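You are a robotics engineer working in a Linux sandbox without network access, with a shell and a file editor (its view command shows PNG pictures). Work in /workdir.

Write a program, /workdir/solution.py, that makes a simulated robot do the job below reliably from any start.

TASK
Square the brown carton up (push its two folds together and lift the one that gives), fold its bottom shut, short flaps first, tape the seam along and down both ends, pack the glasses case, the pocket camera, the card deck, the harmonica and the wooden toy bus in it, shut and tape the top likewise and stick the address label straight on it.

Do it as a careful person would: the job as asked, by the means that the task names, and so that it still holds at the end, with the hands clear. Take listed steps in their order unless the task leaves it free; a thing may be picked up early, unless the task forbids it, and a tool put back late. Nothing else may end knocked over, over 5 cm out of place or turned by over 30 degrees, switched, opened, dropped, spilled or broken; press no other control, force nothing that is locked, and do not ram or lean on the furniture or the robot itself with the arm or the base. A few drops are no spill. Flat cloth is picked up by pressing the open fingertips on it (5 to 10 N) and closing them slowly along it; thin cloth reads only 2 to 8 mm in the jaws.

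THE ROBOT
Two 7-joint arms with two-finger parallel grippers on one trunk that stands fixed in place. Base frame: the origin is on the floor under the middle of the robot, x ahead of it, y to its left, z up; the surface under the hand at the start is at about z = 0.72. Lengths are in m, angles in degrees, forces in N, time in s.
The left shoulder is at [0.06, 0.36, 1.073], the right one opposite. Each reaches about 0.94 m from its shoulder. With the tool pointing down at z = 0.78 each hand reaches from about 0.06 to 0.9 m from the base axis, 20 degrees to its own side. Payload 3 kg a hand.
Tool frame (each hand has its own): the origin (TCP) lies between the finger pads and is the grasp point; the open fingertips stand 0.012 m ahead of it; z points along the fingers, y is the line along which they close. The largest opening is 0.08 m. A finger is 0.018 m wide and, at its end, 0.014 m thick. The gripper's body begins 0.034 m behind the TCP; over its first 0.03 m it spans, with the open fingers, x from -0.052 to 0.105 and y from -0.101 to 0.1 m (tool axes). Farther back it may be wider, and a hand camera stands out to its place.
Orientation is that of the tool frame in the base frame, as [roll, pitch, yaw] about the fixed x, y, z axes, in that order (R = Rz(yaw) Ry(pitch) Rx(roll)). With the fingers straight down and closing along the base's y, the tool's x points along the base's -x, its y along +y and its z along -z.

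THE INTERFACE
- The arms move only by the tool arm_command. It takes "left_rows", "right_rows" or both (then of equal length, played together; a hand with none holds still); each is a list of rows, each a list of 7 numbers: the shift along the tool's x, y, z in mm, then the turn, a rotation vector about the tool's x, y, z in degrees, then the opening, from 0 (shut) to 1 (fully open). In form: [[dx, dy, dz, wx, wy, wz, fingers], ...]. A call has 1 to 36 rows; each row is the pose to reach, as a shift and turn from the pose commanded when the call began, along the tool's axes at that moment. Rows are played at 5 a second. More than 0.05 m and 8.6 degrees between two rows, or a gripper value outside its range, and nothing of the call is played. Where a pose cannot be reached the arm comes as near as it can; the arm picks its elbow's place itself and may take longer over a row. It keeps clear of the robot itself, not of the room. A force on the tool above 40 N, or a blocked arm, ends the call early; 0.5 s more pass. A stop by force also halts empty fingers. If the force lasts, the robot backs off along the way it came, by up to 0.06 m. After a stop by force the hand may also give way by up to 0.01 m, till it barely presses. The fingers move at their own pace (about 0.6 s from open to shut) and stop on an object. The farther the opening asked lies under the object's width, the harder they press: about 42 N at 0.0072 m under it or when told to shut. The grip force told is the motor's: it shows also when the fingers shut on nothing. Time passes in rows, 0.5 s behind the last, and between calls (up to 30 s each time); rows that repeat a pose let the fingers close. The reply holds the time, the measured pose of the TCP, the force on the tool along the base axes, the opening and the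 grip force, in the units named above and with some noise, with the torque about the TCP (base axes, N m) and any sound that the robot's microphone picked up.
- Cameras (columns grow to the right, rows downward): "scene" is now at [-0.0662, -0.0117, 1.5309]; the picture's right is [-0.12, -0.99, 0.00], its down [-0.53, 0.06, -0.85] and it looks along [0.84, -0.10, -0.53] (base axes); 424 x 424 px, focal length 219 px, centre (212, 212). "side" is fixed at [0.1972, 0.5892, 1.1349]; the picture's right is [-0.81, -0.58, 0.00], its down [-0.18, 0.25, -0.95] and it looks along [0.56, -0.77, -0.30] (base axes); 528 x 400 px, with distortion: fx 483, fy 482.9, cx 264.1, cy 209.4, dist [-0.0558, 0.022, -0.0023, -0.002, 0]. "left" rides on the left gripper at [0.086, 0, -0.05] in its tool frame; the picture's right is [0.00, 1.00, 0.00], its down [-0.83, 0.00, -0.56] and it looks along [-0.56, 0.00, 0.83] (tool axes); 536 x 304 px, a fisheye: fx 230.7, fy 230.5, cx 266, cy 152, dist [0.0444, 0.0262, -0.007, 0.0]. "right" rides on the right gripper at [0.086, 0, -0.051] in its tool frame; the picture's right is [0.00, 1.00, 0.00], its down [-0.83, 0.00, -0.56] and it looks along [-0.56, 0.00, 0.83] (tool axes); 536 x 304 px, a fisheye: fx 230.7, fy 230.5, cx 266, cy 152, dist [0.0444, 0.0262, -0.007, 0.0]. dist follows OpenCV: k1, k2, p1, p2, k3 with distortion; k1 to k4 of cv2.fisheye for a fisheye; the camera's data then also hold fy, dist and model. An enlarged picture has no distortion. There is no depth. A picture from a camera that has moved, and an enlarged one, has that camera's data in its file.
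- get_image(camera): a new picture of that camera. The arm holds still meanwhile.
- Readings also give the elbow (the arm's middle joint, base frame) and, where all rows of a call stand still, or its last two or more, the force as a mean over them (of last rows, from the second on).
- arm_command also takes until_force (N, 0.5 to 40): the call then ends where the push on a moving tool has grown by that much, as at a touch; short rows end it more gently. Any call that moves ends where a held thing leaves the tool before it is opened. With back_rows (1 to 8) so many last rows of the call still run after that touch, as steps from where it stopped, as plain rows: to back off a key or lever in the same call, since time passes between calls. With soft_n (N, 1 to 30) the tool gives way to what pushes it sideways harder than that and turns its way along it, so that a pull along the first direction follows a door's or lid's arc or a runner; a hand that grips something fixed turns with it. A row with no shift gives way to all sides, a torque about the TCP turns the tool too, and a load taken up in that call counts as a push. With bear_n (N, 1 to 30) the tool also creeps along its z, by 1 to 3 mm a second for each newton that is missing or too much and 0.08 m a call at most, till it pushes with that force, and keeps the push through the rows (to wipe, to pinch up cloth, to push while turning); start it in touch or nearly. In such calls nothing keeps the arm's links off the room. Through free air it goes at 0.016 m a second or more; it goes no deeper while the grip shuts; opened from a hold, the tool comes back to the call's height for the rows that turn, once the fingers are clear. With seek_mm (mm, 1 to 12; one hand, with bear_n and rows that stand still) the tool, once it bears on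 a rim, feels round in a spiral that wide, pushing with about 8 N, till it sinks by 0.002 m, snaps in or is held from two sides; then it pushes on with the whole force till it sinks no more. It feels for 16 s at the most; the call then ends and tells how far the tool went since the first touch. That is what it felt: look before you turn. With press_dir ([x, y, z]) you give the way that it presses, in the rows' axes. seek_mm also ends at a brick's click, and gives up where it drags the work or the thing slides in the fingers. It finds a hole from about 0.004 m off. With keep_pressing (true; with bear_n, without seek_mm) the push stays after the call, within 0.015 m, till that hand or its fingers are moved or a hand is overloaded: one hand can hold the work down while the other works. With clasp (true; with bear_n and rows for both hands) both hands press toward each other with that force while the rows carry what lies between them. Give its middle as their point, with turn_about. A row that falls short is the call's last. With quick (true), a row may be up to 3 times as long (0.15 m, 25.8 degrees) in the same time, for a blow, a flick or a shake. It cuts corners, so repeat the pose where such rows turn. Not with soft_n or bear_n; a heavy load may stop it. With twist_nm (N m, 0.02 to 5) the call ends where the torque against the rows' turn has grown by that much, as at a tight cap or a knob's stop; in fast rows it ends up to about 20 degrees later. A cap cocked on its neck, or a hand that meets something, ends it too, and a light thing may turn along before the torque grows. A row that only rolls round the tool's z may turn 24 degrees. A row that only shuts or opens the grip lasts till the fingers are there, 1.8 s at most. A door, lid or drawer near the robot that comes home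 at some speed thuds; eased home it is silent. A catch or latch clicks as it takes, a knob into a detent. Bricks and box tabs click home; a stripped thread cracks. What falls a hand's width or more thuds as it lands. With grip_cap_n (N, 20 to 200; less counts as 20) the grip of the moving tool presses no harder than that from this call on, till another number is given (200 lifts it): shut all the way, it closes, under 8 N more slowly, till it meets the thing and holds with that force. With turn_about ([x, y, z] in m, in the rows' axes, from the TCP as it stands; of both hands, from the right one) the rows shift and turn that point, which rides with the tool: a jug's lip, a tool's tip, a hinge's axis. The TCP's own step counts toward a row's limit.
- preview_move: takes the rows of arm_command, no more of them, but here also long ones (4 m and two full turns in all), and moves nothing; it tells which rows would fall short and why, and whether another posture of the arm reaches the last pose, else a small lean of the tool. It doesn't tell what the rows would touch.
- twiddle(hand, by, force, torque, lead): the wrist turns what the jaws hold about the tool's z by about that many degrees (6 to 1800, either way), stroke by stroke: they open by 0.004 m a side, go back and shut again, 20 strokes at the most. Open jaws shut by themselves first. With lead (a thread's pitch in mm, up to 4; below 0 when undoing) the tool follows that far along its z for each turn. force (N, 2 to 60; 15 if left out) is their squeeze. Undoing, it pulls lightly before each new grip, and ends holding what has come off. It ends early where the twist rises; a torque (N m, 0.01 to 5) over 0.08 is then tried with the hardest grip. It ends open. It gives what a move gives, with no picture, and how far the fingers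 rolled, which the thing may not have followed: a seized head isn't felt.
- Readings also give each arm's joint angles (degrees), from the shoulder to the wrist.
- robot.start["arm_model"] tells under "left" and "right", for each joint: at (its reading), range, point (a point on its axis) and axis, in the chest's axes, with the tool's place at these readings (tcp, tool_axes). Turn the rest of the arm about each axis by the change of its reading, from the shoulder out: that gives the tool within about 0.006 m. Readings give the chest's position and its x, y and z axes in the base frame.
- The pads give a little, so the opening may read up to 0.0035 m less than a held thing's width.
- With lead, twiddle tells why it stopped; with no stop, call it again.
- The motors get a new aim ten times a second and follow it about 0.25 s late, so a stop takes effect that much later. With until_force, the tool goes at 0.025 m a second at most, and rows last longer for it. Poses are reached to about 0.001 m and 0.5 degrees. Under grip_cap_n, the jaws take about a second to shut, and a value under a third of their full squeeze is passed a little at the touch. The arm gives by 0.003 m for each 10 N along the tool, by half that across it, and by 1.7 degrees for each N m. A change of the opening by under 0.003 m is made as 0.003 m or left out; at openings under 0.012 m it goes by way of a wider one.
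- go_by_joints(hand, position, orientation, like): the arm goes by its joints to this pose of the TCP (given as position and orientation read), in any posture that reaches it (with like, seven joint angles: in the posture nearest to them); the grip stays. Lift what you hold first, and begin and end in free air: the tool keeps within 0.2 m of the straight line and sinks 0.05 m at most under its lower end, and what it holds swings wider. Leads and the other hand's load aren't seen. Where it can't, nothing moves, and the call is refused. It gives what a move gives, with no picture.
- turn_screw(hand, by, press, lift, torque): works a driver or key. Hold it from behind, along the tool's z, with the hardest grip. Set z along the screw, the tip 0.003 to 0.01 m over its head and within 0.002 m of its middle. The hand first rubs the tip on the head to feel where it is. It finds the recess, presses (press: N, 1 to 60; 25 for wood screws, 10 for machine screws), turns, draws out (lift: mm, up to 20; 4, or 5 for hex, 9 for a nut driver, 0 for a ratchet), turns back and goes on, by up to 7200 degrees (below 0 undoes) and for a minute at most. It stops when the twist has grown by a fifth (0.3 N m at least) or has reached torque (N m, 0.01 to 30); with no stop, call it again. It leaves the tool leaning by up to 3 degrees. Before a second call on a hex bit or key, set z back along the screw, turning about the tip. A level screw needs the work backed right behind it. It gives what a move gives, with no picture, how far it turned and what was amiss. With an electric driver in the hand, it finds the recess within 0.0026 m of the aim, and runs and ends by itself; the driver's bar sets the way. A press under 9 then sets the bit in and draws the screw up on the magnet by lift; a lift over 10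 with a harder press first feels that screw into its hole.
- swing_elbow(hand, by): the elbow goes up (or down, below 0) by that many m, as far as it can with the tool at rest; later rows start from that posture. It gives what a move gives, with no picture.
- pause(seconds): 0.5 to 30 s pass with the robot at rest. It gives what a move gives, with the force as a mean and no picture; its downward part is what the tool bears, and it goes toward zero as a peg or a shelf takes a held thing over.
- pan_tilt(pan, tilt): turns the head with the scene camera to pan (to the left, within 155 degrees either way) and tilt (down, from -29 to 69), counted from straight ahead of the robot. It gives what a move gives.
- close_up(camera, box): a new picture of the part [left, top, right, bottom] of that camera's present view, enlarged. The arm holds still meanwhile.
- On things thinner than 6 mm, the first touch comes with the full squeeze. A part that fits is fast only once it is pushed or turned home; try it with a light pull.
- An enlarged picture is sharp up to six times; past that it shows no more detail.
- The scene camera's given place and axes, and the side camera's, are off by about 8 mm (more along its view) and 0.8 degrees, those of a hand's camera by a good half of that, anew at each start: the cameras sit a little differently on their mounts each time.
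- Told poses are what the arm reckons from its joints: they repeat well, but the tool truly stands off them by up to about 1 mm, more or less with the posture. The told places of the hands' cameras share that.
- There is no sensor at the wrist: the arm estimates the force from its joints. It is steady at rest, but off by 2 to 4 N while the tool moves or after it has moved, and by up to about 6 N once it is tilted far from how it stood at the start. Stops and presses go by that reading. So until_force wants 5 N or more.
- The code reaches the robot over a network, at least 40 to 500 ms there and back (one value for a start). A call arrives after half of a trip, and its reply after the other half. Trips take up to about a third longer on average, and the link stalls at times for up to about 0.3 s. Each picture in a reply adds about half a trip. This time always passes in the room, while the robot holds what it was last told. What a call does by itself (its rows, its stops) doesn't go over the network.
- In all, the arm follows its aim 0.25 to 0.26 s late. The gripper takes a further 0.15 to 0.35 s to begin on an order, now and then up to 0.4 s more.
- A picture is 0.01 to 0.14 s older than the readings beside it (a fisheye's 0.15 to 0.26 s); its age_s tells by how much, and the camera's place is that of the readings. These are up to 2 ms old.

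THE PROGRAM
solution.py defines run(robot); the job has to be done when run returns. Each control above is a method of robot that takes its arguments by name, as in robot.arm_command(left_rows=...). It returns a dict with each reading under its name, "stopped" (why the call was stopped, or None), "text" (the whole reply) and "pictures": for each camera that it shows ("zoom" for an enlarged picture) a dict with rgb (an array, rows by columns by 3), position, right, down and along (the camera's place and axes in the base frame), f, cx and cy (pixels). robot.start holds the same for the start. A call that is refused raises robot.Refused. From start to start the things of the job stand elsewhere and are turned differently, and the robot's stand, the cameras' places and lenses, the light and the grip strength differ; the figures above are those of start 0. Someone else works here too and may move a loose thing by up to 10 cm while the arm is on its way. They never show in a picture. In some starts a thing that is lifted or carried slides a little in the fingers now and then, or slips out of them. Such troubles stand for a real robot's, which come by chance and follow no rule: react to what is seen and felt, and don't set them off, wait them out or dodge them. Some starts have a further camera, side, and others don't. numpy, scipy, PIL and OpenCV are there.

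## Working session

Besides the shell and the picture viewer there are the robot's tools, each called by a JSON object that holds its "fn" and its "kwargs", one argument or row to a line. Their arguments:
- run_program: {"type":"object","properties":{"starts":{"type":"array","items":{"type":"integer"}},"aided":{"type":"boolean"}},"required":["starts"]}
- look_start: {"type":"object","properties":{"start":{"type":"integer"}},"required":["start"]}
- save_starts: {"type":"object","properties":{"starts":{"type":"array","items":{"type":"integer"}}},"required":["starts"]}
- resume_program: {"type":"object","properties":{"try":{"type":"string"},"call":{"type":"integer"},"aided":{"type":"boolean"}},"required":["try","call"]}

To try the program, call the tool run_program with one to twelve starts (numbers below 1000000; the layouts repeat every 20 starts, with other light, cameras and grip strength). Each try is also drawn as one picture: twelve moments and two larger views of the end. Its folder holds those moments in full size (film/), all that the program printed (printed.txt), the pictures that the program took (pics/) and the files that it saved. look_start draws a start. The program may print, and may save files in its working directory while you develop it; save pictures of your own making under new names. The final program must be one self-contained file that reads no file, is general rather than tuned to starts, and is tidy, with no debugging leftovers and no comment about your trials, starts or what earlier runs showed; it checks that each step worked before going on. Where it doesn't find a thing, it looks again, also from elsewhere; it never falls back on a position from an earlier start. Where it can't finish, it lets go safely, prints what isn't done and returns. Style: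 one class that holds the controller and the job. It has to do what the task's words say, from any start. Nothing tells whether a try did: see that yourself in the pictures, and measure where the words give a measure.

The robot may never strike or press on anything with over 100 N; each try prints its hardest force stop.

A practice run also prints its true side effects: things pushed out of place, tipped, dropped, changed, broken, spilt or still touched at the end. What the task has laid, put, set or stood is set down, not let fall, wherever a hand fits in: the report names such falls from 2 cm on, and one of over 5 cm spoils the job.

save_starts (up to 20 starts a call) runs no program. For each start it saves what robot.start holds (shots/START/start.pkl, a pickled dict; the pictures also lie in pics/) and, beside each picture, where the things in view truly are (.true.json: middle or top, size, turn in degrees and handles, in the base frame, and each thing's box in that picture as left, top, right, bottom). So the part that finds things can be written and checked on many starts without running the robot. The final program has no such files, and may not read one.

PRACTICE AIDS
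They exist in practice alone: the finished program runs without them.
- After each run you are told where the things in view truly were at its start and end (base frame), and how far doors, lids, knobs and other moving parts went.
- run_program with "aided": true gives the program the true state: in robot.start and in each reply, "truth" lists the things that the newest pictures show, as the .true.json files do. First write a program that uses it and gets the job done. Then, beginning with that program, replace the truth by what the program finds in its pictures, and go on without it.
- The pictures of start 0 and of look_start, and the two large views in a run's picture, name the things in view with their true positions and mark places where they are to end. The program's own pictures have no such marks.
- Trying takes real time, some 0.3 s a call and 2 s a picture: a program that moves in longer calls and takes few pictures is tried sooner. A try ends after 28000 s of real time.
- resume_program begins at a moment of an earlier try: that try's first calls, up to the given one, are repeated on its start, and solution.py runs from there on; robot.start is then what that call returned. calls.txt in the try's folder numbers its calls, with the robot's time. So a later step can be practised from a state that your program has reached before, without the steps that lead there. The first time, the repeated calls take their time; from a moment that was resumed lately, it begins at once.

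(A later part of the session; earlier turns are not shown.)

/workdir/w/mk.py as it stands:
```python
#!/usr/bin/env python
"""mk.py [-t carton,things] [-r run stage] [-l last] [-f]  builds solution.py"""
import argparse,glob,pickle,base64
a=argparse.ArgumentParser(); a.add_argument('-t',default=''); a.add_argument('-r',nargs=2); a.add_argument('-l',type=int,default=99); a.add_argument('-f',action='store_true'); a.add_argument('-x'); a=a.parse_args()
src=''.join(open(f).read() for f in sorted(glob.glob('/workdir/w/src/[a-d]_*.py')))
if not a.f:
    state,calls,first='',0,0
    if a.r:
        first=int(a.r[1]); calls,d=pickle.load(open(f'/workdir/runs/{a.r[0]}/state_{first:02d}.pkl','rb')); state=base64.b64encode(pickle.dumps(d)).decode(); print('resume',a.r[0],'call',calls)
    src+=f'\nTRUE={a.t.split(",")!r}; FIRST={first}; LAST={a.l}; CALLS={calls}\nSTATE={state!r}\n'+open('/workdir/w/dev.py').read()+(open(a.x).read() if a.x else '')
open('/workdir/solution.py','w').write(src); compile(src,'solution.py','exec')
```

```bash
cd /workdir; sed -n 470,940p w/src/d_job.py
```

```text
                   lambda: self.roll(self.carton[2] + 90, WALL_LONG + CARD / 2, 0.111, (-45, 45), FOLD_PLACE, "inverted"))

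    def turn_over(self):
        self.face(0)
        self.until(lambda: self.form == "upright",
                   lambda: self.roll((self.carton[2] + FLIP_PLACE[2]) / 2 + 90, WALL_SHORT + CARD / 2, 0.111, (-180, 0), FLIP_PLACE, "upright"))

    def turn_to(self, place):
        self.until(lambda: self.near(place), lambda: self.swing(place))

    def swing(self, place):
        """Pinch a standing flap and carry the carton round by it, or drag it when it is packed."""
        by_long = self.carton[[5, 7]].max() > 45
        side = wrap(self.carton[2] + 90, 240) if by_long else wrap(self.carton[2], 120)
        turned = wrap(place[2] - self.carton[2])
        radius, height = (WALL_SHORT, CREASE_LONG) if by_long else (WALL_LONG, CREASE_SHORT)
        fold = self.carton[4 + round((side - self.carton[2] - 90) / 90) % 4]
        lift = 0.0 if self.packed else 0.04 if self.form == "inverted" else 0.012
        start, end = self.crease(height), at(place, self.crease(height)[2])

        def pinch(part, opening, fold=0.0, raised=0.0):
            direction = side + turned * part
            position = (start + (end - start) * part + heading(direction) * (radius - 0.065 * sin(fold))
                        + UP * (0.065 * cos(fold) + raised))
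            return position, rz(direction - (270 if by_long else 90)) @ DOWN, opening

        wide = 0.45 + abs(fold) / 140
        self.move(self.parked("left"), pinch(0, wide, fold, 0.08))
        self.move(right=pinch(0, wide, fold), step=0.02, until_force=10)
        self.move(right=[pinch(0, wide + (0.25 - wide) * part, fold * (1 - part)) for part in np.linspace(0, 1, 9)])
        self.set_fingers("right", 0.0, 5, grip_cap_n=20)
        self.move(right=pinch(0, 0.0, 0, lift), step=0.012)
        self.move(right=[pinch(part, 0.0, 0, lift) for part in np.linspace(0, 1, 19)])
        self.move(right=pinch(1, 0.0), step=0.007)
        self.move(right=[pinch(1, 0.2)] * 3 + [pinch(1, 0.2 + 0.05 * k, fold * k / 6) for k in range(1, 7)])
        self.shift("right", UP * 0.06)
        self.carton[:3] = *place[:2], self.carton[2] + turned

    # Flaps.

    def fold_short_flaps(self):
        self.until(lambda: self.carton[[5, 7]].min() > 72, self.press_short_flaps)
        if self.carton[[5, 7]].min() < 83:
            self.press_short_flaps()
            self.see_carton()

    def press_short_flaps(self):
        """One finger of each hand folds a short flap and holds it well inside, so that it stays down."""
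        along, across = self.face(90)

        def fingers(inward, height):
            poses = []
            for hand in HANDS:
                out = along * SIDE[hand]
                turn = frame(-out * sin(15) - UP * cos(15),
                             across * cos(15) + (out * cos(15) - UP * sin(15)) * sin(15))
                tip = self.crease(CREASE_SHORT) + out * (HALF_LONG - inward) + UP * height - across * 0.005
                poses.append((tip - turn @ [0, -0.047 * np.sign(turn[:, 1] @ out), 0.012], turn, 1.0))
            return poses

        self.move(*fingers(-0.04, 0.12))
        self.move(*fingers(-0.025, 0.058), step=0.02, until_force=10)
        self.move_together([fingers(*row) for row in tween(
            [(-0.025, 0.058), (-0.012, 0.056), (0.002, 0.055), (0.017, 0.05), (0.028, 0.04), (0.034, 0.028),
             (0.038, 0.014), (0.038, 0.002), (0.038, -0.008)], 16)])
        self.move_together([fingers(0.037, -0.025), fingers(0.0315, -0.0345)], step=0.0035)
        self.wait(30 if self.packed else 15)
        self.move(*fingers(0.03, 0.11), step=0.03)
        self.carton[[5, 7]] = 85

    def spread_long_flaps(self):
        self.until(lambda: self.carton[[4, 6]].max() < -22, self.bend_long_flaps)

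    def bend_long_flaps(self):
        """Bend the long flaps outward by their edges, to make room for the hand."""
        along, across = self.face(0)

        def fingers(angle, standoff=0.0):
            poses = []
            for hand in HANDS:
                out, turn = across * SIDE[hand], grasp_turn(self.carton[2] + 90 * SIDE[hand], 55)
                edge = (self.crease() - along * 0.03 * SIDE[hand] + out * (HALF_SHORT + FLAP * sin(angle))
                        + UP * FLAP * cos(angle))
                poses.append((edge + turn @ [0.009 + standoff, 0, 0.005], turn, 0.0))
            return poses

        start = max(-self.carton[[4, 6]].max(), 0)
        self.move(*[moved(pose, UP * 0.04) for pose in fingers(start, 0.015)])
        self.move_together([fingers(start, 0.015)] + [fingers(angle) for angle in np.linspace(start, 68, 13)])
        self.wait()
        self.move_together([fingers(angle, 0.003) for angle in range(68, 15, -10)] + [fingers(15, 0.03)])
        self.carton[[4, 6]] = -36

    def fold_long_flaps(self):
        self.until(lambda: self.carton[[4, 6]].min() > 82, self.press_long_flaps, self.see_held_carton)

    def press_long_flaps(self):
        """Fold both long flaps at once; the left hand ends astride the seam and holds them shut."""
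        along, across = self.face(0)
        turns = {"left": grasp_turn(self.carton[2] + 135, 45), "right": grasp_turn(self.carton[2] + 115, -48)}

        def finger(hand, offset, radius, angle, press, opening=0.0):
            out = across * SIDE[hand]
            normal = out * cos(angle) + UP * sin(angle)
            point = (self.crease() + along * offset + out * (WALL_SHORT - radius * sin(angle))
                     + UP * radius * cos(angle) + normal * CARD / 2)
            return touching(point, normal, turns[hand], press, opening)

        def fingers(angle, press):
            return (finger("left", -0.045, 0.068, angle, press),
                    finger("right", -0.035, np.interp(angle, [50, 90], [0.068, 0.045]), angle, press))

        start = min(self.carton[[4, 6]].min() - 4, 0)
        self.move(*[moved(pose, UP * 0.11) for pose in fingers(start, -0.022)])
        self.move(*fingers(start, -0.022), step=0.02)
        self.move_together([fingers(angle, np.interp(angle, [-20, 0, 30, 80, 90], [-0.006, 0, 0.002, 0.002, 0.004]))
                            for angle in np.linspace(start, 90, int((90 - start) / 4))])
        self.move(left=[finger("left", -0.045 - 0.006 * k, 0.068 + 0.0027 * k, 90, 0.004, 0.125 * k) for k in range(1, 6)])
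        self.shift("right", [0, -0.03, 0.05])
        self.shift("left", UP * -0.007)
        self.carton[4:] = 90

    def far_viewpoint(self):
        along, across = self.face(0)
        return self.crease() + along * 0.13 - across * 0.1 + UP * 0.1, rz(self.carton[2] + 160) @ DOWN, 1.0

    def see_held_carton(self):
        """Look at the carton with the right hand from two places while the left holds it."""
        if self.force("left")[2] > 5:
            views = []
            for pose in (moved(self.viewpoint("right"), [-0.02, -0.02, -0.05]), self.far_viewpoint()):
                self.move(right=pose)
                self.wait()
                views.append(self.look("right"))
            if self.judge_carton(views + [self.look("scene", at(self.carton, self.floor + 0.1), 0.56)]):
                return
            self.back_off()
        self.see_carton()

    # Tape.

    def tape_seam(self):
        def strip():
            if self.force("left")[2] < 5:
                self.press_long_flaps()
                self.see_held_carton()
            self.take_gun()
            self.draw_tape()
            self.set_down(*self.load)

        def return_gun():
            self.take_gun()
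            self.set_down(*self.load)

        self.taped, self.gun_home = False, None
        self.until(lambda: self.taped, strip, self.see_tape, tries=4)
        self.until(lambda: np.linalg.norm(self.place_of("tape gun")[:2] - self.gun_home[0][:2]) < 0.02
                   and cos(self.places["tape gun"][2] - self.gun_home[0][2]) > cos(10), return_gun)

    def take_gun(self):
        """Take the tape gun by its handle; it belongs where it was first taken."""
        def grip():
            place = self.places["tape gun"]
            return at(place, self.floor + GUN_GRIP_HEIGHT) + heading(place[2]) * GUN_GRIP, grasp_turn(place[2], -20), 0.7

        self.approach("right", "tape gun", lambda place: (at(place, 1.02) + [0.05, 0, 0], grasp_turn(65, 12), 1.0), grip, 0.12)
        self.gun_home = self.gun_home or (self.places["tape gun"], grip())
        self.take("right", "tape gun", grip(), 0.021, 200)
        self.load = *self.load[:2], *self.gun_home

    def gun_pose(self, along, height, tilt, strain=0.0, aside=0.0):
        """The right hand's pose with the roller so far toward the robot from the top's middle, and so high.

        With a strain the hand turns on by that angle, so that the jaws spring the roller against a wall.
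        At the ends the gun stands a few degrees askew, which keeps the arm's joints off their limits.
        """
        travel = -heading(self.carton[2])
        handle, blade = travel * sin(tilt) - UP * cos(tilt), -travel * cos(tilt) - UP * sin(tilt)
        skew = np.interp(tilt, [-55, -25, -10, 8], [max(GUN_NEAR_HEADING - self.carton[2], 1.5), 0, 0, self.far_skew])
        gun = rz(skew) @ np.column_stack([handle, blade, np.cross(handle, blade)])
        along += np.sign(along) * 0.022 * abs(sin(skew))
        roller = self.crease(CREASE_LONG + CARD / 2) + travel * along + UP * height + [0, -aside, 0]
        return roller - gun @ GUN_ROLLER - handle * self.gun_slide, gun @ grasp_turn(-strain, -20), 0.0

    def roll_gun(self, *keys, step=0.006):
        """Move the roller on through keys of gun_pose."""
        poses = []
        for key in np.array(keys):
            change = key - self.roller
            count = int(np.ceil(max(np.hypot(*change[:2]) / step, abs(change[2:].sum()) / 3, 1)))
            poses += [self.gun_pose(*row) for row in tween([self.roller, key], count)]
            self.roller = key
        self.move(right=poses)

    def draw_tape(self):
        """Roll one strip up the far end, along the seam and down the near end, where it is cut."""
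        along, across = self.face(0)
        self.gun_slide, self.far_skew, self.roller = 0.0, 0.0, np.array([-0.145, 0.03, 0, 0])
        tail, tilt, strain = -0.0425 if self.packed else -0.05, 20, 0
        while tilt > 8 and stretch("right", *self.gun_pose(-0.135, tail, tilt, 3)[:2])[0] > 0.708:
            self.far_skew, tilt = (self.far_skew - 1, tilt) if self.far_skew > -5 else (self.far_skew, tilt - 1)
        self.move(right=[moved(self.pose["right"], [-0.02, 0.02, 0.18]), self.gun_pose(-0.13, 0.08, -25, 0, 0.15),
                         self.gun_pose(*self.roller)])
        self.roll_gun((-0.135, tail, tilt, 0), step=0.015)
        self.sounds.clear()
        self.roll_gun((-0.119, tail, tilt, 0), step=0.003)
        while "rip" not in self.sounds and strain < 8:
            strain += 2
            self.roll_gun((-0.119, tail, tilt, strain))
        self.roll_gun((-0.119, tail, tilt, strain + 4), (-0.119, -0.006, tilt, strain + 4))
        self.roll_gun((-0.124, -0.006, tilt, 0), (-0.125, 0.012, tilt - 5, 0), (-0.108, 0.021, -10, 0))
        self.gun_slide = 0.0035 - self.bear_down("right", self.gun_pose(-0.108, 0.0115, -10), 9)
        self.roller[1] = 0.008
        self.roll_gun((-0.01, 0.008, -10, 0))
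        hold = touching(self.crease(CREASE_LONG + CARD / 2) + across * 0.055, UP, grasp_turn(self.carton[2] + 95, 50),
                        opening=0.9)
        self.move(left=[moved(self.pose["left"], UP * 0.03), moved(hold, UP * 0.02)])
        self.bear_down("left", hold, 23)
        self.roll_gun((0.07, 0.008, -15, 0), (0.106, 0.008, -25, 0))
        self.roll_gun((0.112, 0.014, -45, 0), (0.126, 0.012, -62, 0), (0.131, 0, -68, 0), (0.13, -0.007, -70, 0))
        self.roll_down(tail)
        self.roll_gun((0.124, tail, -70, 0), (0.135, tail, -68, 0))
        self.roll_gun((0.135, 0.03, -55, 0), (0.13, 0.09, -35, 0), step=0.02)
        self.raise_elbow("right")
        self.move(right=self.gun_pose(0.08, 0.09, -35, 0, 0.15))
        self.move(left=[moved(hold, [0, 0.03, 0.05]), self.parked("left")])

    def roll_down(self, tail):
        """Roll down the near end with enough force to lay the tape, and too little to shift the carton."""
        def key(height, push):
            return 0.1255 - min(push, 0.006), height, -70, -max(push - 0.006, 0) / 0.0016

        self.wait()
        free, push = self.force("right"), 0.001
        for height in np.linspace(-0.007, tail, 4):
            for _ in range(4):
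                self.roll_gun(key(height, push), step=0.004)
                missing = 7 - (free - self.force("right")) @ heading(self.carton[2])
                if abs(missing) < 1 or missing > 0 and push >= 0.013:
                    break
                push = min(push + np.clip(missing / 2000, -0.003, 0.003), 0.013)

    def see_tape(self):
        """Look whether the flaps stay shut, and whether the strip runs along the seam and down both ends."""
        self.move(self.parked("left"), self.raised("right", self.floor + 0.3))
        self.move(right=self.far_viewpoint())
        self.wait()
        ends = {1: self.look("right"), -1: self.look("scene", self.crease(0.03), 0.32)}
        above = self.see_carton()[0]
        along, across = self.face(0)
        top = self.crease(CREASE_LONG + CARD / 2)
        marks = [stripe(above, top + along * offset, along, across) for offset in np.linspace(-0.09, 0.09, 5)]
        marks += [stripe(view, top + along * end * (HALF_LONG + CARD) - UP * 0.03, UP, across) for end, view in ends.items()]
        self.taped = self.carton[[4, 6]].min() > 80 and min(marks) > 0.12

    # The goods.

    def plan_grasp(self, hand, name, place, to_pack):
        """The most upright and central grasp that is in reach and clear of everything, or None.

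        A thing that is to be packed with this grasp has to be held in its middle, at the packing tilt.
        """
        good, obstacles = GOODS[name], self.carton_solids() + self.obstacles(name)
        opening = min(1.0, (good["size"][1] + 0.03) / 0.08)
        solids, target = hand_solids(opening), sum(thing_bodies(name, place, self.floor), [])
        points, corners, options = edge_points(solids), edge_points(target), []
        choices = ([15], [0], [0]) if to_pack else ([15, 0, 30, 38, 45, 52, -20], range(-24, 25, 6), [0, 0.1, 0.2, 0.3])
        for flip, lean, tilt, skew, offset in product((0, 180), {0, 4, -4, 8, -8, good["lean"], -good["lean"]}, *choices):
            direction = wrap(place[2], 90 * SIDE[hand]) + flip
            turn = grasp_turn(direction + skew, tilt, lean)
            height = max(good["grasp"], 0.003 - (points @ turn[2]).min())
            position = at(place, self.floor + height) + heading(direction) * offset * good["size"][0]
            length = max(stretch(hand, position + UP * rise, turn)[0] for rise in (0, 0.07))
            if length < 0.7145 and abs(split_turn(hand, turn)[3] + 30 * SIDE[hand]) < 155:
                options.append((abs(lean) + abs(tilt - 15) / 4 + abs(skew) / 2 + flip / 60 + 50 * offset
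                                + 600 * max(length - 0.695, 0), position, turn))
        best, least = None, np.inf
        for cost, position, turn in sorted(options, key=lambda option: option[0]):
            cost += 30 * sum(np.linalg.norm(position - p) < 0.012 and np.allclose(turn, axes, atol=0.1)
                             for p, axes, _ in self.stopped_grasps)
            if cost < least and clearance(stretch(hand, position, turn)[1][None], obstacles) > 0.075:
                def room(part, things):
                    return min(clearance(edge_points(part) @ turn.T + position + UP * rise, things) for rise in (0, 0.03, 0.07))

                fingers = min(clearance(corners, placed(solids, position, turn)), room(solids[:2], obstacles + target))
                body = room(solids[2:], obstacles)
                cost += 2500 * (max(0.006 - fingers, 0) + max(0.012 - body, 0))
                if min(fingers, body - 0.003) > 0 and cost < least:
                    best, least = (position, turn, opening), cost
        return best

    def aim(self, hand, name, to_pack):
        """Bring a hand to one of the goods; returns the grasp's pose."""
        def grasp():
            pose = self.plan_grasp(hand, name, self.places[name], to_pack)
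            if pose is None:
                raise RuntimeError("no clear grasp on the " + name)
            return pose

        def lookout(place):
            position, turn, _ = grasp()
            return at(position, self.floor + 0.26), turn, 1.0

        other = HANDS[hand == "left"]
        self.move_hand(other, moved(self.parked(other), [0, 0.16, -0.08] if other == "left" else [0, 0, 0]))
        self.approach(hand, name, lookout, grasp, 0.11)
        return grasp()

    def bring_over(self, name):
        """Set a thing down where the right hand can take it for packing."""
        hand = next((hand for hand in HANDS if self.plan_grasp(hand, name, self.places[name], False)), "left")
        position, turn, opening = self.aim(hand, name, False)
        place, width = self.places[name], GOODS[name]["size"][1]
        front, obstacles = self.board[0] - self.board[3] / 2 + width / 2 + 0.012, self.carton_solids() + self.obstacles(name)
        spots = [np.array([front + x, y, 100.0]) for x in np.arange(0, 0.2, 0.01) for y in np.arange(0.0, 0.2, 0.01)]
        for spot in sorted(spots, key=lambda spot: np.hypot(spot[0] - 0.58, spot[1] - 0.09)):
            if (clearance(edge_points(obstacle(name, spot, self.floor + 0.002)), obstacles) > 0.02
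                    and self.plan_grasp("right", name, spot, True)):
                break
        else:
            raise RuntimeError("no room to hand the %s over" % name)
        swing = rz(wrap(spot[2] - np.degrees(np.arctan2(turn[1, 1], turn[0, 1])) + 90))
        end = at(spot, position[2]) + swing @ at(position[:2] - place[:2], 0), swing @ turn, opening
        self.take(hand, name, (position, turn, opening), width, 20)
        if place[1] > self.carton[1] + 0.15:
            self.move_hand(hand, moved(end, UP * 0.06, 0.0))
        else:
            self.move_hand(hand, self.raised(hand, self.floor + 0.26))
        self.set_down(hand, name, spot, end)

    def pack(self, name):
        def attempt():
            if not self.plan_grasp("right", name, self.place_of(name), True):
                self.bring_over(name)
            pose = self.aim("right", name, True)
            self.take("right", name, pose, GOODS[name]["size"][1], 20)
            self.lay_in(name, pose[0][2] - self.floor)

        self.until(lambda: name in self.packed, attempt, tries=6)

    def lay_in(self, name, grasp_height):
        """Lay the held thing across the carton; those that lie at its ends are tipped in and pushed home."""
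        good, along = GOODS[name], self.face(90)[0]
        tip, laid = good["tip"], good["laid"] + grasp_height - good["grasp"]

        def inside(lean, height, opening, offset=0.0):
            position = self.crease(CARD / 2 - CREASE_SHORT) + along * (offset - 0.0785 * sin(lean)) + UP * height
            return position, rz(self.carton[2] - 90) @ rx(-lean) @ ry(15) @ DOWN, opening

        self.move(right=[(at(self.pose["right"][0], inside(0, 0.25, 0)[0][2]), *self.pose["right"][1:]),
                         inside(0, 0.25, 0.0), inside(0, 0.2, 0.0)])
        self.raise_elbow("right")
        self.move(right=inside(0, max(laid + 0.015, 0.08), 0.0), step=0.015, until_force=12)
        self.move(right=inside(tip, laid + 0.015, 0.0), step=0.012, turn=4)
        self.lower("right", inside(tip, laid, 0.0))
        opening = min(1.0, (self.gap("right") + 0.013) / 0.08)
        self.set_fingers("right", opening)
        self.load = None
        self.packed.append(name)
        self.move(right=inside(tip, laid + 0.035, opening), step=0.015)
        if tip:
            end = -np.sign(tip)
            self.move(right=[inside(0, 0.085, opening)] + [inside(0, 0.085, 0.0)] * 3 + [inside(11 * end, 0.06, 0.0)])
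            self.move(right=inside(11 * end, 0.031, 0.0), step=0.008)
            self.move(right=[inside(11 * end * (1 - k), 0.031, k, 0.002 * end * k) for k in np.linspace(0.1, 1, 10)])
            self.move(right=[inside(0, 0.031, 1.0, 0.002 * end), inside(0, 0.085, 0.8)])
        self.move(right=inside(0, 0.16, 0.8), step=0.025)
        self.wait()
        there = self.see_inside(name)
        self.move(right=inside(0, 0.25, 1.0))
        if not there:
            self.packed.remove(name)
            if not self.search(name):
                self.packed.append(name)

    def see_inside(self, name):
        """Whether a thing's colour shows where it was laid in the carton."""
        good, (along, across), view = GOODS[name], self.face(90), self.look("right")
        height = good["size"][2] + (2 * CARD if good["tip"] else CARD + good["laid"] - good["grasp"])
        top = at(self.carton, self.floor + height) - along * np.sign(good["tip"]) * 0.081
        return patch(view, colour_layer(view, good["colour"]), top, along * 0.008, across * 0.03) > 0.1

    # The label.

    def stick_label(self):
        def attempt():
            self.peel_label()
            self.lay_label()

        self.until(lambda: self.labelled, attempt, self.see_label)

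    def label_centre(self):
        along, across = self.face(0)
        return self.crease(CREASE_LONG + CARD / 2) - along * 0.035 + across * 0.04

    def label_finger(self, offset, aside, lean):
        """The left fingertips on the laid label, coming from as far behind it as the arm reaches."""
        along, across = self.face(0)
        poses = [touching(self.label_centre() + along * offset + across * aside, UP, grasp_turn(self.carton[2] + skew, lean))
                 for skew in range(95, 126, 2)]
        return next((pose for pose in poses if stretch("left", *pose[:2])[0] < 0.703), poses[-1])

    def label_pose(self, hinge, direction, angle, gap, depth=0.019):
        """The right hand with its lower finger under the label's end, bent up by an angle about a hinge."""
        turn = rz(direction) @ ry(-33) @ rz(90) @ DOWN
        edge = (hinge + (UP * sin(angle) - heading(direction) * cos(angle)) * LABEL_LENGTH / 3
                - heading(direction + 90) * LABEL_PINCH)
        return edge + turn[:, 2] * (depth - 0.012) + turn[:, 1] * np.sign(turn[2, 1]) * gap / 2, turn, gap / 0.08

    def peel_label(self):
        """Get a finger under the label's free end, bend it up, pinch it and lift the label off."""
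        def pose(angle=0.0, gap=0.04):
            place = self.places["label"]
            hinge = at(place, self.floor + LABEL_HEIGHT) - heading(place[2]) * (LABEL_LENGTH / 6)
            return self.label_pose(hinge, place[2], angle, gap, 0.017)

        self.move(left=self.parked("left"))
        self.approach("right", "label", lambda place: (at(place, 1.0) - [0.03, 0, 0], grasp_turn(45, 8), 1.0), pose, 0.12)
        back = heading(self.places["label"][2]) * -0.012
        self.move(right=moved(pose(), back + UP * 0.04))
        self.move(right=moved(pose(), back - UP * 0.004), step=0.01, until_force=10)
        self.move(right=moved(pose(), UP * -0.004), step=0.004)
        self.move(right=[pose(angle, np.interp(angle, [0, 30, 57], [0.04, 0.025, 0.013]))
                         for angle in np.linspace(0, 57, 11)])
        self.move(right=[pose(57, gap) for gap in (0.009, 0.005, 0.002, 0, 0, 0, 0)], grip_cap_n=20)
        self.shift("right", UP * 0.04, step=0.005)
        self.shift("right", [-0.03, 0, 0.12], step=0.012)

    def lay_label(self):
        """Lay the label along one top flap, far end first, and press it down all over."""
        along, across = self.face(0)
        centre = self.label_centre()

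        def pose(angle, gap=0.0):
            hinge = (centre + along * LABEL_LENGTH / 2 + UP * 0.001
                     + (UP * sin(angle) - along * cos(angle)) * LABEL_LENGTH * 2 / 3)
            return self.label_pose(hinge, self.carton[2], 57, gap)

        self.move(right=moved(pose(65), UP * 0.04))
        self.move(right=moved(pose(65), UP * 0.01), step=0.01)
        self.move(right=[pose(angle) for angle in np.linspace(65, 0, 15)])
        hold = self.label_finger(0.033, 0.024, 72)
        self.move(left=[moved(hold, across * 0.08 + UP * 0.1), moved(hold, UP * 0.02)])
        self.bear_down("left", hold, 7)
        self.move(right=[pose(0, gap) for gap in (0.013, 0.013, 0.013, 0.02, 0.02)])
        self.shift("right", self.pose["right"][1][:, 2] * -0.04, step=0.004)
        self.move(right=[moved(self.pose["right"], [0, -0.1, 0.08]), self.parked("right")])
        for offset in (0.038, 0.0, -0.038):
            press = self.label_finger(offset, 0.0, 45)
            self.move(left=[moved(self.pose["left"], UP * 0.025), moved(press, UP * 0.025)])
            self.bear_down("left", press, 9)
        self.shift("left", UP * 0.06)

    def see_label(self):
        """Look whether the label lies on its flap from end to end: it is paler than the other flap."""
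        views, (along, across) = self.see_carton()[:2], self.face(0)
        pale = np.mean([[[patch(view, colour_layer(view, "grey"), self.label_centre() + along * offset - across * aside,
                                along * 0.012, across * 0.012) for offset in (-0.038, 0, 0.038)]
                         for aside in (0.0, 0.095)] for view in views], 0)
        self.labelled = (pale[0] - pale[1]).min() > 0.25


def run(robot):
    CartonJob(robot).run()
```

```bash
cd /workdir; python w/mk.py; cat w/sum.py | head -40
```

```text
#!/usr/bin/env python
"""sum.py run dirs: compact summary of the logs"""
import sys,re,numpy as np
for d in sys.argv[1:]:
    L=open(d+'/log.txt').read().split('\n'); print('##',d.split('/')[-1]); st=''; E=[]; F={}; sh=[]; big=[]
    for l in L:
        if l.startswith('====='): st=l.split()[1]
        m=re.search(r'ERR (?:\w+ )?\[(.*?)\]',l); e=np.array(m.group(1).split(),float) if m else None
        short=lambda l:re.sub(r'\s+',' ',re.sub(r'; the commanded.*','',l)).replace('[ ','[').replace(' ]',']')
        if 'seen carton' in l:
            s=np.array(re.search(r'shares \[(.*?)\]',l).group(1).split(),float); sh.append(s.max())
            if e is not None:
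                E.append(abs(e))
                if abs(e[:2]).max()>4.5 or abs(e[2:4]).max()>3 or abs(e[4:]).max()>8: print(' ',st,'carton err',e,s)
        elif 'found' in l and e is not None:
            if abs(e[:2]).max()>(12 if 'label' in l else 5) or abs(e[2])>5: print(' ',st,short(l)[:110])
        elif re.search('TROUBLE|NOT FOUND|NO CARTON|REFUSED|Error|TAPE|LABEL|truth label|inside .* False',l): print(' ',st,short(l)[:170])
        for m in re.finditer(r'\|(\w) p\[.*?\] F\[(.*?)\]',l):
            f=np.linalg.norm(np.array(m.group(2).split(),float))
            if f>30: big.append('%s:%s:%d'%(l.split()[0],l.split()[1],f))
        if '##' in l and re.search('thud|crack|short by|left the tool',l): print(' ',st,l.split()[0],l.split()[1],short(l.split('##')[1])[:120])
    print('  carton maxerr',np.round(np.max(E,0),1) if E else None,'min share %.2f'%min(sh+[9]),'big F',big[:6])
```

{"fn": "run_program", "kwargs": {
  "starts": [8,4,6,9,10,12,13,15,16,18,20,21],
  "aided": true
}}

```text
start 8: the program ran to its end; ended at 1145 s after 529 calls; force stops 0; side effects: none; picture: runs/082_start8/film.png
truly, at the start (base frame, m): brown carton middle [0.705, -0.11, 0.731], turned -90.0 degrees; glasses case middle [0.87, 0.12, 0.746], turned -90.0 degrees; brown carton inside top [0.66, -0.11, 0.812], turned -90.0 degrees; pocket camera middle [0.77, 0.195, 0.743], turned -90.0 degrees; card deck middle [0.77, 0.074, 0.738], turned -90.0 degrees; harmonica middle [0.66, 0.12, 0.739], turned -90.0 degrees; wooden toy bus middle [0.695, -0.465, 0.746], turned -90.0 degrees; address label middle [0.825, -0.475, 0.804], turned -90.0 degrees; brown carton back bottom flap middle [0.614, -0.27, 0.74], turned to 0.0 degrees (shut 90.0, open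 0.0); small soap dish middle [0.785, 0.43, 0.732], turned -90.0 degrees; brown carton right bottom flap middle [0.617, -0.3, 0.734], turned to -0.0 degrees (shut 90.0, open 0.0); brown carton back wall middle [0.705, -0.27, 0.74], turned to 178.0 degrees (shut 90.0, open 0.0); shampoo bottle middle [0.89, 0.435, 0.764], turned -90.0 degrees; round guest soap middle [0.775, 0.51, 0.73], turned -90.0 degrees; brown carton front bottom flap middle [0.614, -0.11, 0.731], turned to 0.0 degrees (shut 90.0, open 0.0); brown carton left bottom flap middle [0.618, -0.08, 0.737], turned to 0.0 degrees (shut 90.0, open 0.0)
truly, at the end (base frame, m): brown carton middle [0.658, -0.265, 0.781], turned 157.0 degrees; glasses case middle [0.694, -0.187, 0.749], turned 66.0 degrees; brown carton inside top [0.69, -0.19, 0.737], turned 157.0 degrees; pocket camera middle [0.623, -0.151, 0.75], turned -117.0 degrees; card deck middle [0.769, -0.218, 0.746], turned 65.0 degrees; harmonica middle [0.691, -0.187, 0.81], turned 69.0 degrees; wooden toy bus middle [0.695, -0.188, 0.783], turned 67.0 degrees; address label middle [0.673, -0.138, 0.834], turned -114.0 degrees; red tape gun middle [0.737, -0.608, 0.758], turned -7.0 degrees; top bedroom chest drawer middle [0.15, -0.771, 1.037], slid to 0.0 (shut 0.0, open 0.313)
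truly, parts that move: brown carton back bottom flap turns from 90 (shut) to 0 (open) degrees: 0 at the start, 0 to 90.3 on the way, 90 at the end; brown carton right bottom flap turns from 90 (shut) to 0 (open) degrees: -0 at the start, -0 to 143.3 on the way, 89.7 at the end; brown carton back wall turns from 90 (shut) to 0 (open) degrees: 178 at the start, 45 to 178 on the way, 88.5 at the end; brown carton front bottom flap turns from 90 (shut) to 0 (open) degrees: 0 at the start, -2.7 to 90.3 on the way, 90 at the end; brown carton left bottom flap turns from 90 (shut) to 0 (open) degrees: 0 at the start, 0 to 144.3 on the way, 89.7 at the end; brown carton back top flap turns from 90 (shut) to 0 (open) degrees: 0 at the start, -70 to 90.3 on the way, 90.2 at the end; top bedroom chest drawer slides from 0 (shut) to 313 (open) mm: 0 at the start, 0 to 0 on the way, 0 at the end; brown carton left wall turns from 90 (shut) to 0 (open) degrees: 2 at the start, 2 to 101.8 on the way, 91.5 at the end
The carton is packed, taped and labelled.

start 4: the program ran to its end; ended at 1485 s after 666 calls; force stops 0; side effects: none; picture: runs/082_start4/film.png
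truly, at the start (base frame, m): brown carton middle [0.714, -0.11, 0.731], turned -91.0 degrees; glasses case middle [0.884, 0.117, 0.746], turned -91.0 degrees; brown carton inside top [0.67, -0.11, 0.812], turned -91.0 degrees; pocket camera middle [0.785, 0.193, 0.743], turned -91.0 degrees; card deck middle [0.783, 0.072, 0.738], turned -91.0 degrees; harmonica middle [0.674, 0.12, 0.739], turned -91.0 degrees; wooden toy bus middle [0.698, -0.465, 0.746], turned -91.0 degrees; address label middle [0.828, -0.478, 0.804], turned -91.0 degrees; brown carton back bottom flap middle [0.62, -0.269, 0.74], turned to 0.0 degrees (shut 90.0, open 0.0); brown carton back wall middle [0.711, -0.27, 0.74], turned to 178.0 degrees (shut 90.0, open 0.0); brown carton left bottom flap middle [0.628, -0.079, 0.737], turned to 0.0 degrees (shut 90.0, open 0.0); brown carton left wall middle [0.715, -0.08, 0.737], turned to 2.0 degrees (shut 90.0, open 0.0); green work board middle [0.743, -0.211, 0.724], turned -91.0 degrees; brown carton front bottom flap middle [0.623, -0.109, 0.731], turned to 0.0 degrees (shut 90.0, open 0.0); brown carton back top flap middle [0.803, -0.272, 0.74], turned to 0.0 degrees (shut 90.0, open 0.0); brown carton left top flap middle [0.802, -0.082, 0.737], turned to 0.0 degrees (shut 90.0, open 0.0)
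truly, at the end (base frame, m): brown carton middle [0.657, -0.263, 0.781], turned 156.0 degrees; glasses case middle [0.693, -0.187, 0.749], turned 67.0 degrees; brown carton inside top [0.689, -0.188, 0.737], turned 156.0 degrees; pocket camera middle [0.62, -0.152, 0.75], turned -116.0 degrees; card deck middle [0.767, -0.22, 0.746], turned 65.0 degrees; harmonica middle [0.691, -0.188, 0.81], turned 66.0 degrees; wooden toy bus middle [0.691, -0.187, 0.783], turned 67.0 degrees; address label middle [0.68, -0.138, 0.834], turned -114.0 degrees; red tape gun middle [0.738, -0.611, 0.758], turned -7.0 degrees; top bedroom chest drawer middle [0.15, -0.771, 1.037], slid to 0.0 (shut 0.0, open 0.313)
truly, parts that move: brown carton back bottom flap turns from 90 (shut) to 0 (open) degrees: 0 at the start, 0 to 90.3 on the way, 90 at the end; brown carton back wall turns from 90 (shut) to 0 (open) degrees: 178 at the start, 45.8 to 178 on the way, 88.5 at the end; brown carton left bottom flap turns from 90 (shut) to 0 (open) degrees: 0 at the start, 0 to 143.1 on the way, 89.7 at the end; brown carton left wall turns from 90 (shut) to 0 (open) degrees: 2 at the start, 2 to 98.1 on the way, 91.5 at the end; brown carton front bottom flap turns from 90 (shut) to 0 (open) degrees: 0 at the start, -2.7 to 90.3 on the way, 90 at the end; brown carton back top flap turns from 90 (shut) to 0 (open) degrees: 0 at the start, -69.6 to 90.3 on the way, 90.2 at the end; brown carton left top flap turns from 90 (shut) to 0 (open) degrees: 0 at the start, 0 to 143.7 on the way, 89.9 at the end; top bedroom chest drawer slides from 0 (shut) to 313 (open) mm: 0 at the start, 0 to 0 on the way, 0 at the end
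Trying again: stopped in row 9 (right hand): the held thing left the tool; the commanded pose is now the measured one
Trying again: stopped in row 3 (right hand): the arm was blocked (forearm on something outside); the commanded pose is now the measured one
Trying again: no proper hold on the harmonica
The carton is packed, taped and labelled.

start 6: the program ran to its end; ended at 1060 s after 518 calls; force stops 0; side effects: none; picture: runs/082_start6/film.png
truly, at the start (base frame, m): brown carton middle [0.699, -0.107, 0.731], turned -90.0 degrees; glasses case middle [0.864, 0.124, 0.746], turned -90.0 degrees; brown carton inside top [0.655, -0.107, 0.812], turned -90.0 degrees; pocket camera middle [0.764, 0.198, 0.743], turned -90.0 degrees; card deck middle [0.764, 0.077, 0.738], turned -90.0 degrees; harmonica middle [0.654, 0.123, 0.739], turned -90.0 degrees; wooden toy bus middle [0.69, -0.462, 0.746], turned -90.0 degrees; address label middle [0.82, -0.472, 0.804], turned -90.0 degrees; brown carton back bottom flap middle [0.608, -0.267, 0.74], turned to 0.0 degrees (shut 90.0, open 0.0); brown carton back wall middle [0.7, -0.267, 0.74], turned to 178.0 degrees (shut 90.0, open 0.0); brown carton left bottom flap middle [0.612, -0.077, 0.737], turned to 0.0 degrees (shut 90.0, open 0.0); brown carton front bottom flap middle [0.608, -0.107, 0.731], turned to 0.0 degrees (shut 90.0, open 0.0); green work board middle [0.73, -0.207, 0.724], turned -90.0 degrees; brown carton left wall middle [0.699, -0.077, 0.737], turned to 2.0 degrees (shut 90.0, open 0.0); brown carton back top flap middle [0.791, -0.266, 0.74], turned to 0.0 degrees (shut 90.0, open 0.0)
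truly, at the end (base frame, m): brown carton middle [0.656, -0.266, 0.781], turned 158.0 degrees; glasses case middle [0.69, -0.192, 0.751], turned 67.0 degrees; brown carton inside top [0.687, -0.19, 0.737], turned 158.0 degrees; pocket camera middle [0.614, -0.156, 0.75], turned -114.0 degrees; card deck middle [0.762, -0.221, 0.746], turned 67.0 degrees; harmonica middle [0.686, -0.192, 0.812], turned 66.0 degrees; wooden toy bus middle [0.685, -0.194, 0.785], turned 67.0 degrees; address label middle [0.671, -0.14, 0.834], turned -113.0 degrees; red tape gun middle [0.731, -0.603, 0.758], turned -1.0 degrees; top bedroom chest drawer middle [0.15, -0.771, 1.037], slid to 0.0 (shut 0.0, open 0.313)
truly, parts that move: brown carton back bottom flap turns from 90 (shut) to 0 (open) degrees: 0 at the start, 0 to 90.3 on the way, 90 at the end; brown carton back wall turns from 90 (shut) to 0 (open) degrees: 178 at the start, 45.9 to 178 on the way, 89.5 at the end; brown carton left bottom flap turns from 90 (shut) to 0 (open) degrees: 0 at the start, 0 to 143.9 on the way, 89.7 at the end; brown carton front bottom flap turns from 90 (shut) to 0 (open) degrees: 0 at the start, -2.7 to 90.3 on the way, 90 at the end; brown carton left wall turns from 90 (shut) to 0 (open) degrees: 2 at the start, 2 to 98.8 on the way, 90.5 at the end; brown carton back top flap turns from 90 (shut) to 0 (open) degrees: 0 at the start, -70.3 to 90.3 on the way, 90.2 at the end; top bedroom chest drawer slides from 0 (shut) to 313 (open) mm: 0 at the start, 0 to 0 on the way, 0 at the end; brown carton left top flap turns from 90 (shut) to 0 (open) degrees: 0 at the start, 0 to 146.2 on the way, 90 at the end
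The carton is packed, taped and labelled.

start 9: the program ran to its end; ended at 1218 s after 552 calls; force stops 0; side effects: none; picture: runs/082_start9/film.png
truly, at the start (base frame, m): brown carton middle [0.701, -0.095, 0.731], turned -90.0 degrees; glasses case middle [0.866, 0.135, 0.746], turned -90.0 degrees; brown carton inside top [0.656, -0.095, 0.812], turned -90.0 degrees; pocket camera middle [0.766, 0.21, 0.743], turned -90.0 degrees; card deck middle [0.766, 0.089, 0.738], turned -90.0 degrees; harmonica middle [0.656, 0.135, 0.739], turned -90.0 degrees; wooden toy bus middle [0.69, -0.45, 0.746], turned -90.0 degrees; address label middle [0.82, -0.46, 0.804], turned -90.0 degrees; brown carton back bottom flap middle [0.609, -0.254, 0.74], turned to 0.0 degrees (shut 90.0, open 0.0); brown carton right bottom flap middle [0.613, -0.284, 0.734], turned to -0.0 degrees (shut 90.0, open 0.0); brown carton back wall middle [0.7, -0.255, 0.74], turned to 178.0 degrees (shut 90.0, open 0.0); green work board middle [0.731, -0.195, 0.724], turned -90.0 degrees; brown carton back top flap middle [0.792, -0.255, 0.74], turned to 0.0 degrees (shut 90.0, open 0.0); brown carton front bottom flap middle [0.609, -0.094, 0.731], turned to 0.0 degrees (shut 90.0, open 0.0); brown carton left bottom flap middle [0.613, -0.064, 0.737], turned to 0.0 degrees (shut 90.0, open 0.0); brown carton left wall middle [0.701, -0.065, 0.737], turned to 2.0 degrees (shut 90.0, open 0.0)
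truly, at the end (base frame, m): brown carton middle [0.655, -0.263, 0.781], turned 156.0 degrees; glasses case middle [0.691, -0.187, 0.749], turned 66.0 degrees; brown carton inside top [0.689, -0.188, 0.737], turned 156.0 degrees; pocket camera middle [0.618, -0.152, 0.75], turned 64.0 degrees; card deck middle [0.766, -0.22, 0.746], turned 65.0 degrees; harmonica middle [0.691, -0.187, 0.81], turned 66.0 degrees; wooden toy bus middle [0.692, -0.187, 0.783], turned 68.0 degrees; address label middle [0.672, -0.136, 0.834], turned -114.0 degrees; red tape gun middle [0.726, -0.59, 0.758], turned -1.0 degrees; top bedroom chest drawer middle [0.15, -0.771, 1.037], slid to 0.0 (shut 0.0, open 0.313)
truly, parts that move: brown carton back bottom flap turns from 90 (shut) to 0 (open) degrees: 0 at the start, 0 to 90.3 on the way, 90 at the end; brown carton right bottom flap turns from 90 (shut) to 0 (open) degrees: -0 at the start, -0 to 145.1 on the way, 89.7 at the end; brown carton back wall turns from 90 (shut) to 0 (open) degrees: 178 at the start, 45.8 to 178 on the way, 88.9 at the end; brown carton back top flap turns from 90 (shut) to 0 (open) degrees: 0 at the start, -71 to 90.3 on the way, 90.2 at the end; brown carton front bottom flap turns from 90 (shut) to 0 (open) degrees: 0 at the start, -2.7 to 90.3 on the way, 90 at the end; brown carton left bottom flap turns from 90 (shut) to 0 (open) degrees: 0 at the start, 0 to 144.6 on the way, 89.7 at the end; brown carton left wall turns from 90 (shut) to 0 (open) degrees: 2 at the start, 2 to 98.1 on the way, 91.1 at the end; top bedroom chest drawer slides from 0 (shut) to 313 (open) mm: 0 at the start, 0 to 0 on the way, 0 at the end
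The carton is packed, taped and labelled.

start 10: the program ran to its end; ended at 1195 s after 552 calls; force stops 0; side effects: none; picture: runs/082_start10/film.png
truly, at the start (base frame, m): brown carton middle [0.7, -0.102, 0.731], turned -90.0 degrees; glasses case middle [0.867, 0.126, 0.746], turned -90.0 degrees; brown carton inside top [0.655, -0.102, 0.812], turned -90.0 degrees; pocket camera middle [0.767, 0.202, 0.743], turned -90.0 degrees; card deck middle [0.766, 0.081, 0.738], turned -90.0 degrees; harmonica middle [0.657, 0.128, 0.739], turned -90.0 degrees; wooden toy bus middle [0.687, -0.457, 0.746], turned -90.0 degrees; address label middle [0.817, -0.468, 0.804], turned -90.0 degrees; brown carton back bottom flap middle [0.607, -0.262, 0.74], turned to 0.0 degrees (shut 90.0, open 0.0); brown carton back wall middle [0.699, -0.262, 0.74], turned to 178.0 degrees (shut 90.0, open 0.0); brown carton left bottom flap middle [0.613, -0.072, 0.737], turned to 0.0 degrees (shut 90.0, open 0.0); brown carton front bottom flap middle [0.608, -0.102, 0.731], turned to 0.0 degrees (shut 90.0, open 0.0); green work board middle [0.729, -0.203, 0.724], turned -90.0 degrees; brown carton back top flap middle [0.79, -0.263, 0.74], turned to 0.0 degrees (shut 90.0, open 0.0); brown carton left wall middle [0.7, -0.072, 0.737], turned to 2.0 degrees (shut 90.0, open 0.0)
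truly, at the end (base frame, m): brown carton middle [0.66, -0.256, 0.781], turned 156.0 degrees; glasses case middle [0.696, -0.183, 0.749], turned 67.0 degrees; brown carton inside top [0.694, -0.182, 0.737], turned 156.0 degrees; pocket camera middle [0.621, -0.149, 0.75], turned 63.0 degrees; card deck middle [0.768, -0.218, 0.746], turned 64.0 degrees; harmonica middle [0.692, -0.184, 0.81], turned 65.0 degrees; wooden toy bus middle [0.692, -0.185, 0.783], turned 67.0 degrees; address label middle [0.68, -0.133, 0.834], turned -114.0 degrees; red tape gun middle [0.724, -0.598, 0.758], turned -1.0 degrees; top bedroom chest drawer middle [0.15, -0.771, 1.037], slid to 0.0 (shut 0.0, open 0.313)
truly, parts that move: brown carton back bottom flap turns from 90 (shut) to 0 (open) degrees: 0 at the start, 0 to 90.3 on the way, 90 at the end; brown carton back wall turns from 90 (shut) to 0 (open) degrees: 178 at the start, 45.3 to 178 on the way, 88.8 at the end; brown carton left bottom flap turns from 90 (shut) to 0 (open) degrees: 0 at the start, 0 to 142.6 on the way, 89.7 at the end; brown carton front bottom flap turns from 90 (shut) to 0 (open) degrees: 0 at the start, -2.7 to 90.3 on the way, 90 at the end; brown carton back top flap turns from 90 (shut) to 0 (open) degrees: 0 at the start, -69.4 to 90.3 on the way, 90.2 at the end; brown carton left wall turns from 90 (shut) to 0 (open) degrees: 2 at the start, 2 to 100.2 on the way, 91.2 at the end; top bedroom chest drawer slides from 0 (shut) to 313 (open) mm: 0 at the start, 0 to 0 on the way, 0 at the end; brown carton left top flap turns from 90 (shut) to 0 (open) degrees: 0 at the start, 0 to 145.8 on the way, 90 at the end
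The carton is packed, taped and labelled.

start 12: the program ran to its end; ended at 1324 s after 560 calls; force stops 0; side effects: none; picture: runs/082_start12/film.png
truly, at the start (base frame, m): brown carton middle [0.705, -0.11, 0.731], turned -90.0 degrees; glasses case middle [0.87, 0.12, 0.746], turned -90.0 degrees; brown carton inside top [0.66, -0.11, 0.812], turned -90.0 degrees; pocket camera middle [0.77, 0.195, 0.743], turned -90.0 degrees; card deck middle [0.77, 0.074, 0.738], turned -90.0 degrees; harmonica middle [0.66, 0.12, 0.739], turned -90.0 degrees; wooden toy bus middle [0.695, -0.465, 0.746], turned -90.0 degrees; address label middle [0.825, -0.475, 0.804], turned -90.0 degrees; brown carton right bottom flap middle [0.618, -0.3, 0.734], turned to -0.0 degrees (shut 90.0, open 0.0); brown carton back bottom flap middle [0.614, -0.27, 0.74], turned to 0.0 degrees (shut 90.0, open 0.0); brown carton back wall middle [0.705, -0.27, 0.74], turned to 178.0 degrees (shut 90.0, open 0.0); green work board middle [0.735, -0.21, 0.724], turned -90.0 degrees; brown carton back top flap middle [0.796, -0.27, 0.74], turned to 0.0 degrees (shut 90.0, open 0.0); brown carton left bottom flap middle [0.618, -0.08, 0.737], turned to 0.0 degrees (shut 90.0, open 0.0); brown carton front bottom flap middle [0.614, -0.11, 0.731], turned to 0.0 degrees (shut 90.0, open 0.0); brown carton left wall middle [0.705, -0.08, 0.737], turned to 2.0 degrees (shut 90.0, open 0.0)
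truly, at the end (base frame, m): brown carton middle [0.656, -0.268, 0.781], turned 157.0 degrees; glasses case middle [0.692, -0.195, 0.751], turned 67.0 degrees; brown carton inside top [0.689, -0.193, 0.737], turned 157.0 degrees; pocket camera middle [0.616, -0.16, 0.75], turned 65.0 degrees; card deck middle [0.763, -0.226, 0.746], turned 66.0 degrees; harmonica middle [0.689, -0.195, 0.812], turned 66.0 degrees; wooden toy bus middle [0.688, -0.195, 0.785], turned 67.0 degrees; address label middle [0.675, -0.145, 0.834], turned -113.0 degrees; red tape gun middle [0.733, -0.609, 0.758], turned -1.0 degrees; top bedroom chest drawer middle [0.15, -0.771, 1.037], slid to 0.0 (shut 0.0, open 0.313)
truly, parts that move: brown carton right bottom flap turns from 90 (shut) to 0 (open) degrees: -0 at the start, -0 to 146.8 on the way, 89.7 at the end; brown carton back bottom flap turns from 90 (shut) to 0 (open) degrees: 0 at the start, 0 to 90.3 on the way, 90 at the end; brown carton back wall turns from 90 (shut) to 0 (open) degrees: 178 at the start, 45.8 to 178 on the way, 89.4 at the end; brown carton back top flap turns from 90 (shut) to 0 (open) degrees: 0 at the start, -69.9 to 90.3 on the way, 90.2 at the end; brown carton left bottom flap turns from 90 (shut) to 0 (open) degrees: 0 at the start, 0 to 144.3 on the way, 89.7 at the end; brown carton front bottom flap turns from 90 (shut) to 0 (open) degrees: 0 at the start, -2.7 to 90.3 on the way, 90 at the end; brown carton left wall turns from 90 (shut) to 0 (open) degrees: 2 at the start, 2 to 98.9 on the way, 90.6 at the end; top bedroom chest drawer slides from 0 (shut) to 313 (open) mm: 0 at the start, 0 to 0 on the way, 0 at the end
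The carton is packed, taped and labelled.

start 13: the program ran to its end; ended at 1310 s after 577 calls; force stops 0; side effects: none; picture: runs/082_start13/film.png
truly, at the start (base frame, m): brown carton middle [0.703, -0.15, 0.731], turned -90.0 degrees; glasses case middle [0.867, 0.081, 0.746], turned -90.0 degrees; brown carton inside top [0.659, -0.15, 0.812], turned -90.0 degrees; pocket camera middle [0.767, 0.156, 0.743], turned -90.0 degrees; card deck middle [0.768, 0.035, 0.738], turned -90.0 degrees; harmonica middle [0.657, 0.08, 0.739], turned -90.0 degrees; wooden toy bus middle [0.695, -0.505, 0.746], turned -90.0 degrees; address label middle [0.825, -0.514, 0.804], turned -90.0 degrees; brown carton back bottom flap middle [0.613, -0.31, 0.74], turned to 0.0 degrees (shut 90.0, open 0.0); brown carton back wall middle [0.704, -0.31, 0.74], turned to 178.0 degrees (shut 90.0, open 0.0); brown carton front bottom flap middle [0.612, -0.15, 0.731], turned to 0.0 degrees (shut 90.0, open 0.0); brown carton left bottom flap middle [0.616, -0.12, 0.737], turned to 0.0 degrees (shut 90.0, open 0.0); green work board middle [0.734, -0.25, 0.724], turned -90.0 degrees; brown carton back top flap middle [0.795, -0.309, 0.74], turned to 0.0 degrees (shut 90.0, open 0.0); brown carton left wall middle [0.703, -0.12, 0.737], turned to 2.0 degrees (shut 90.0, open 0.0)
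truly, at the end (base frame, m): brown carton middle [0.656, -0.265, 0.781], turned 157.0 degrees; glasses case middle [0.693, -0.19, 0.749], turned 67.0 degrees; brown carton inside top [0.689, -0.19, 0.737], turned 157.0 degrees; pocket camera middle [0.619, -0.153, 0.75], turned -116.0 degrees; card deck middle [0.766, -0.223, 0.746], turned -115.0 degrees; harmonica middle [0.689, -0.191, 0.81], turned 66.0 degrees; wooden toy bus middle [0.688, -0.19, 0.783], turned 66.0 degrees; address label middle [0.677, -0.141, 0.834], turned -113.0 degrees; red tape gun middle [0.738, -0.654, 0.758], turned -10.0 degrees; top bedroom chest drawer middle [0.15, -0.771, 1.037], slid to 0.0 (shut 0.0, open 0.313)
truly, parts that move: brown carton back bottom flap turns from 90 (shut) to 0 (open) degrees: 0 at the start, 0 to 90.3 on the way, 90 at the end; brown carton back wall turns from 90 (shut) to 0 (open) degrees: 178 at the start, 46 to 178 on the way, 88.3 at the end; brown carton front bottom flap turns from 90 (shut) to 0 (open) degrees: 0 at the start, -2.7 to 90.3 on the way, 90 at the end; brown carton left bottom flap turns from 90 (shut) to 0 (open) degrees: 0 at the start, 0 to 145.2 on the way, 89.7 at the end; brown carton back top flap turns from 90 (shut) to 0 (open) degrees: 0 at the start, -70.9 to 90.3 on the way, 90.2 at the end; brown carton left wall turns from 90 (shut) to 0 (open) degrees: 2 at the start, 2 to 99.3 on the way, 91.7 at the end; top bedroom chest drawer slides from 0 (shut) to 313 (open) mm: 0 at the start, 0 to 0 on the way, 0 at the end; brown carton left top flap turns from 90 (shut) to 0 (open) degrees: 0 at the start, 0 to 144.5 on the way, 90 at the end
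Trying again: no proper hold on the pocket camera
The carton is packed, taped and labelled.

start 15: the program ran to its end; ended at 1228 s after 536 calls; force stops 0; side effects: none; picture: runs/082_start15/film.png
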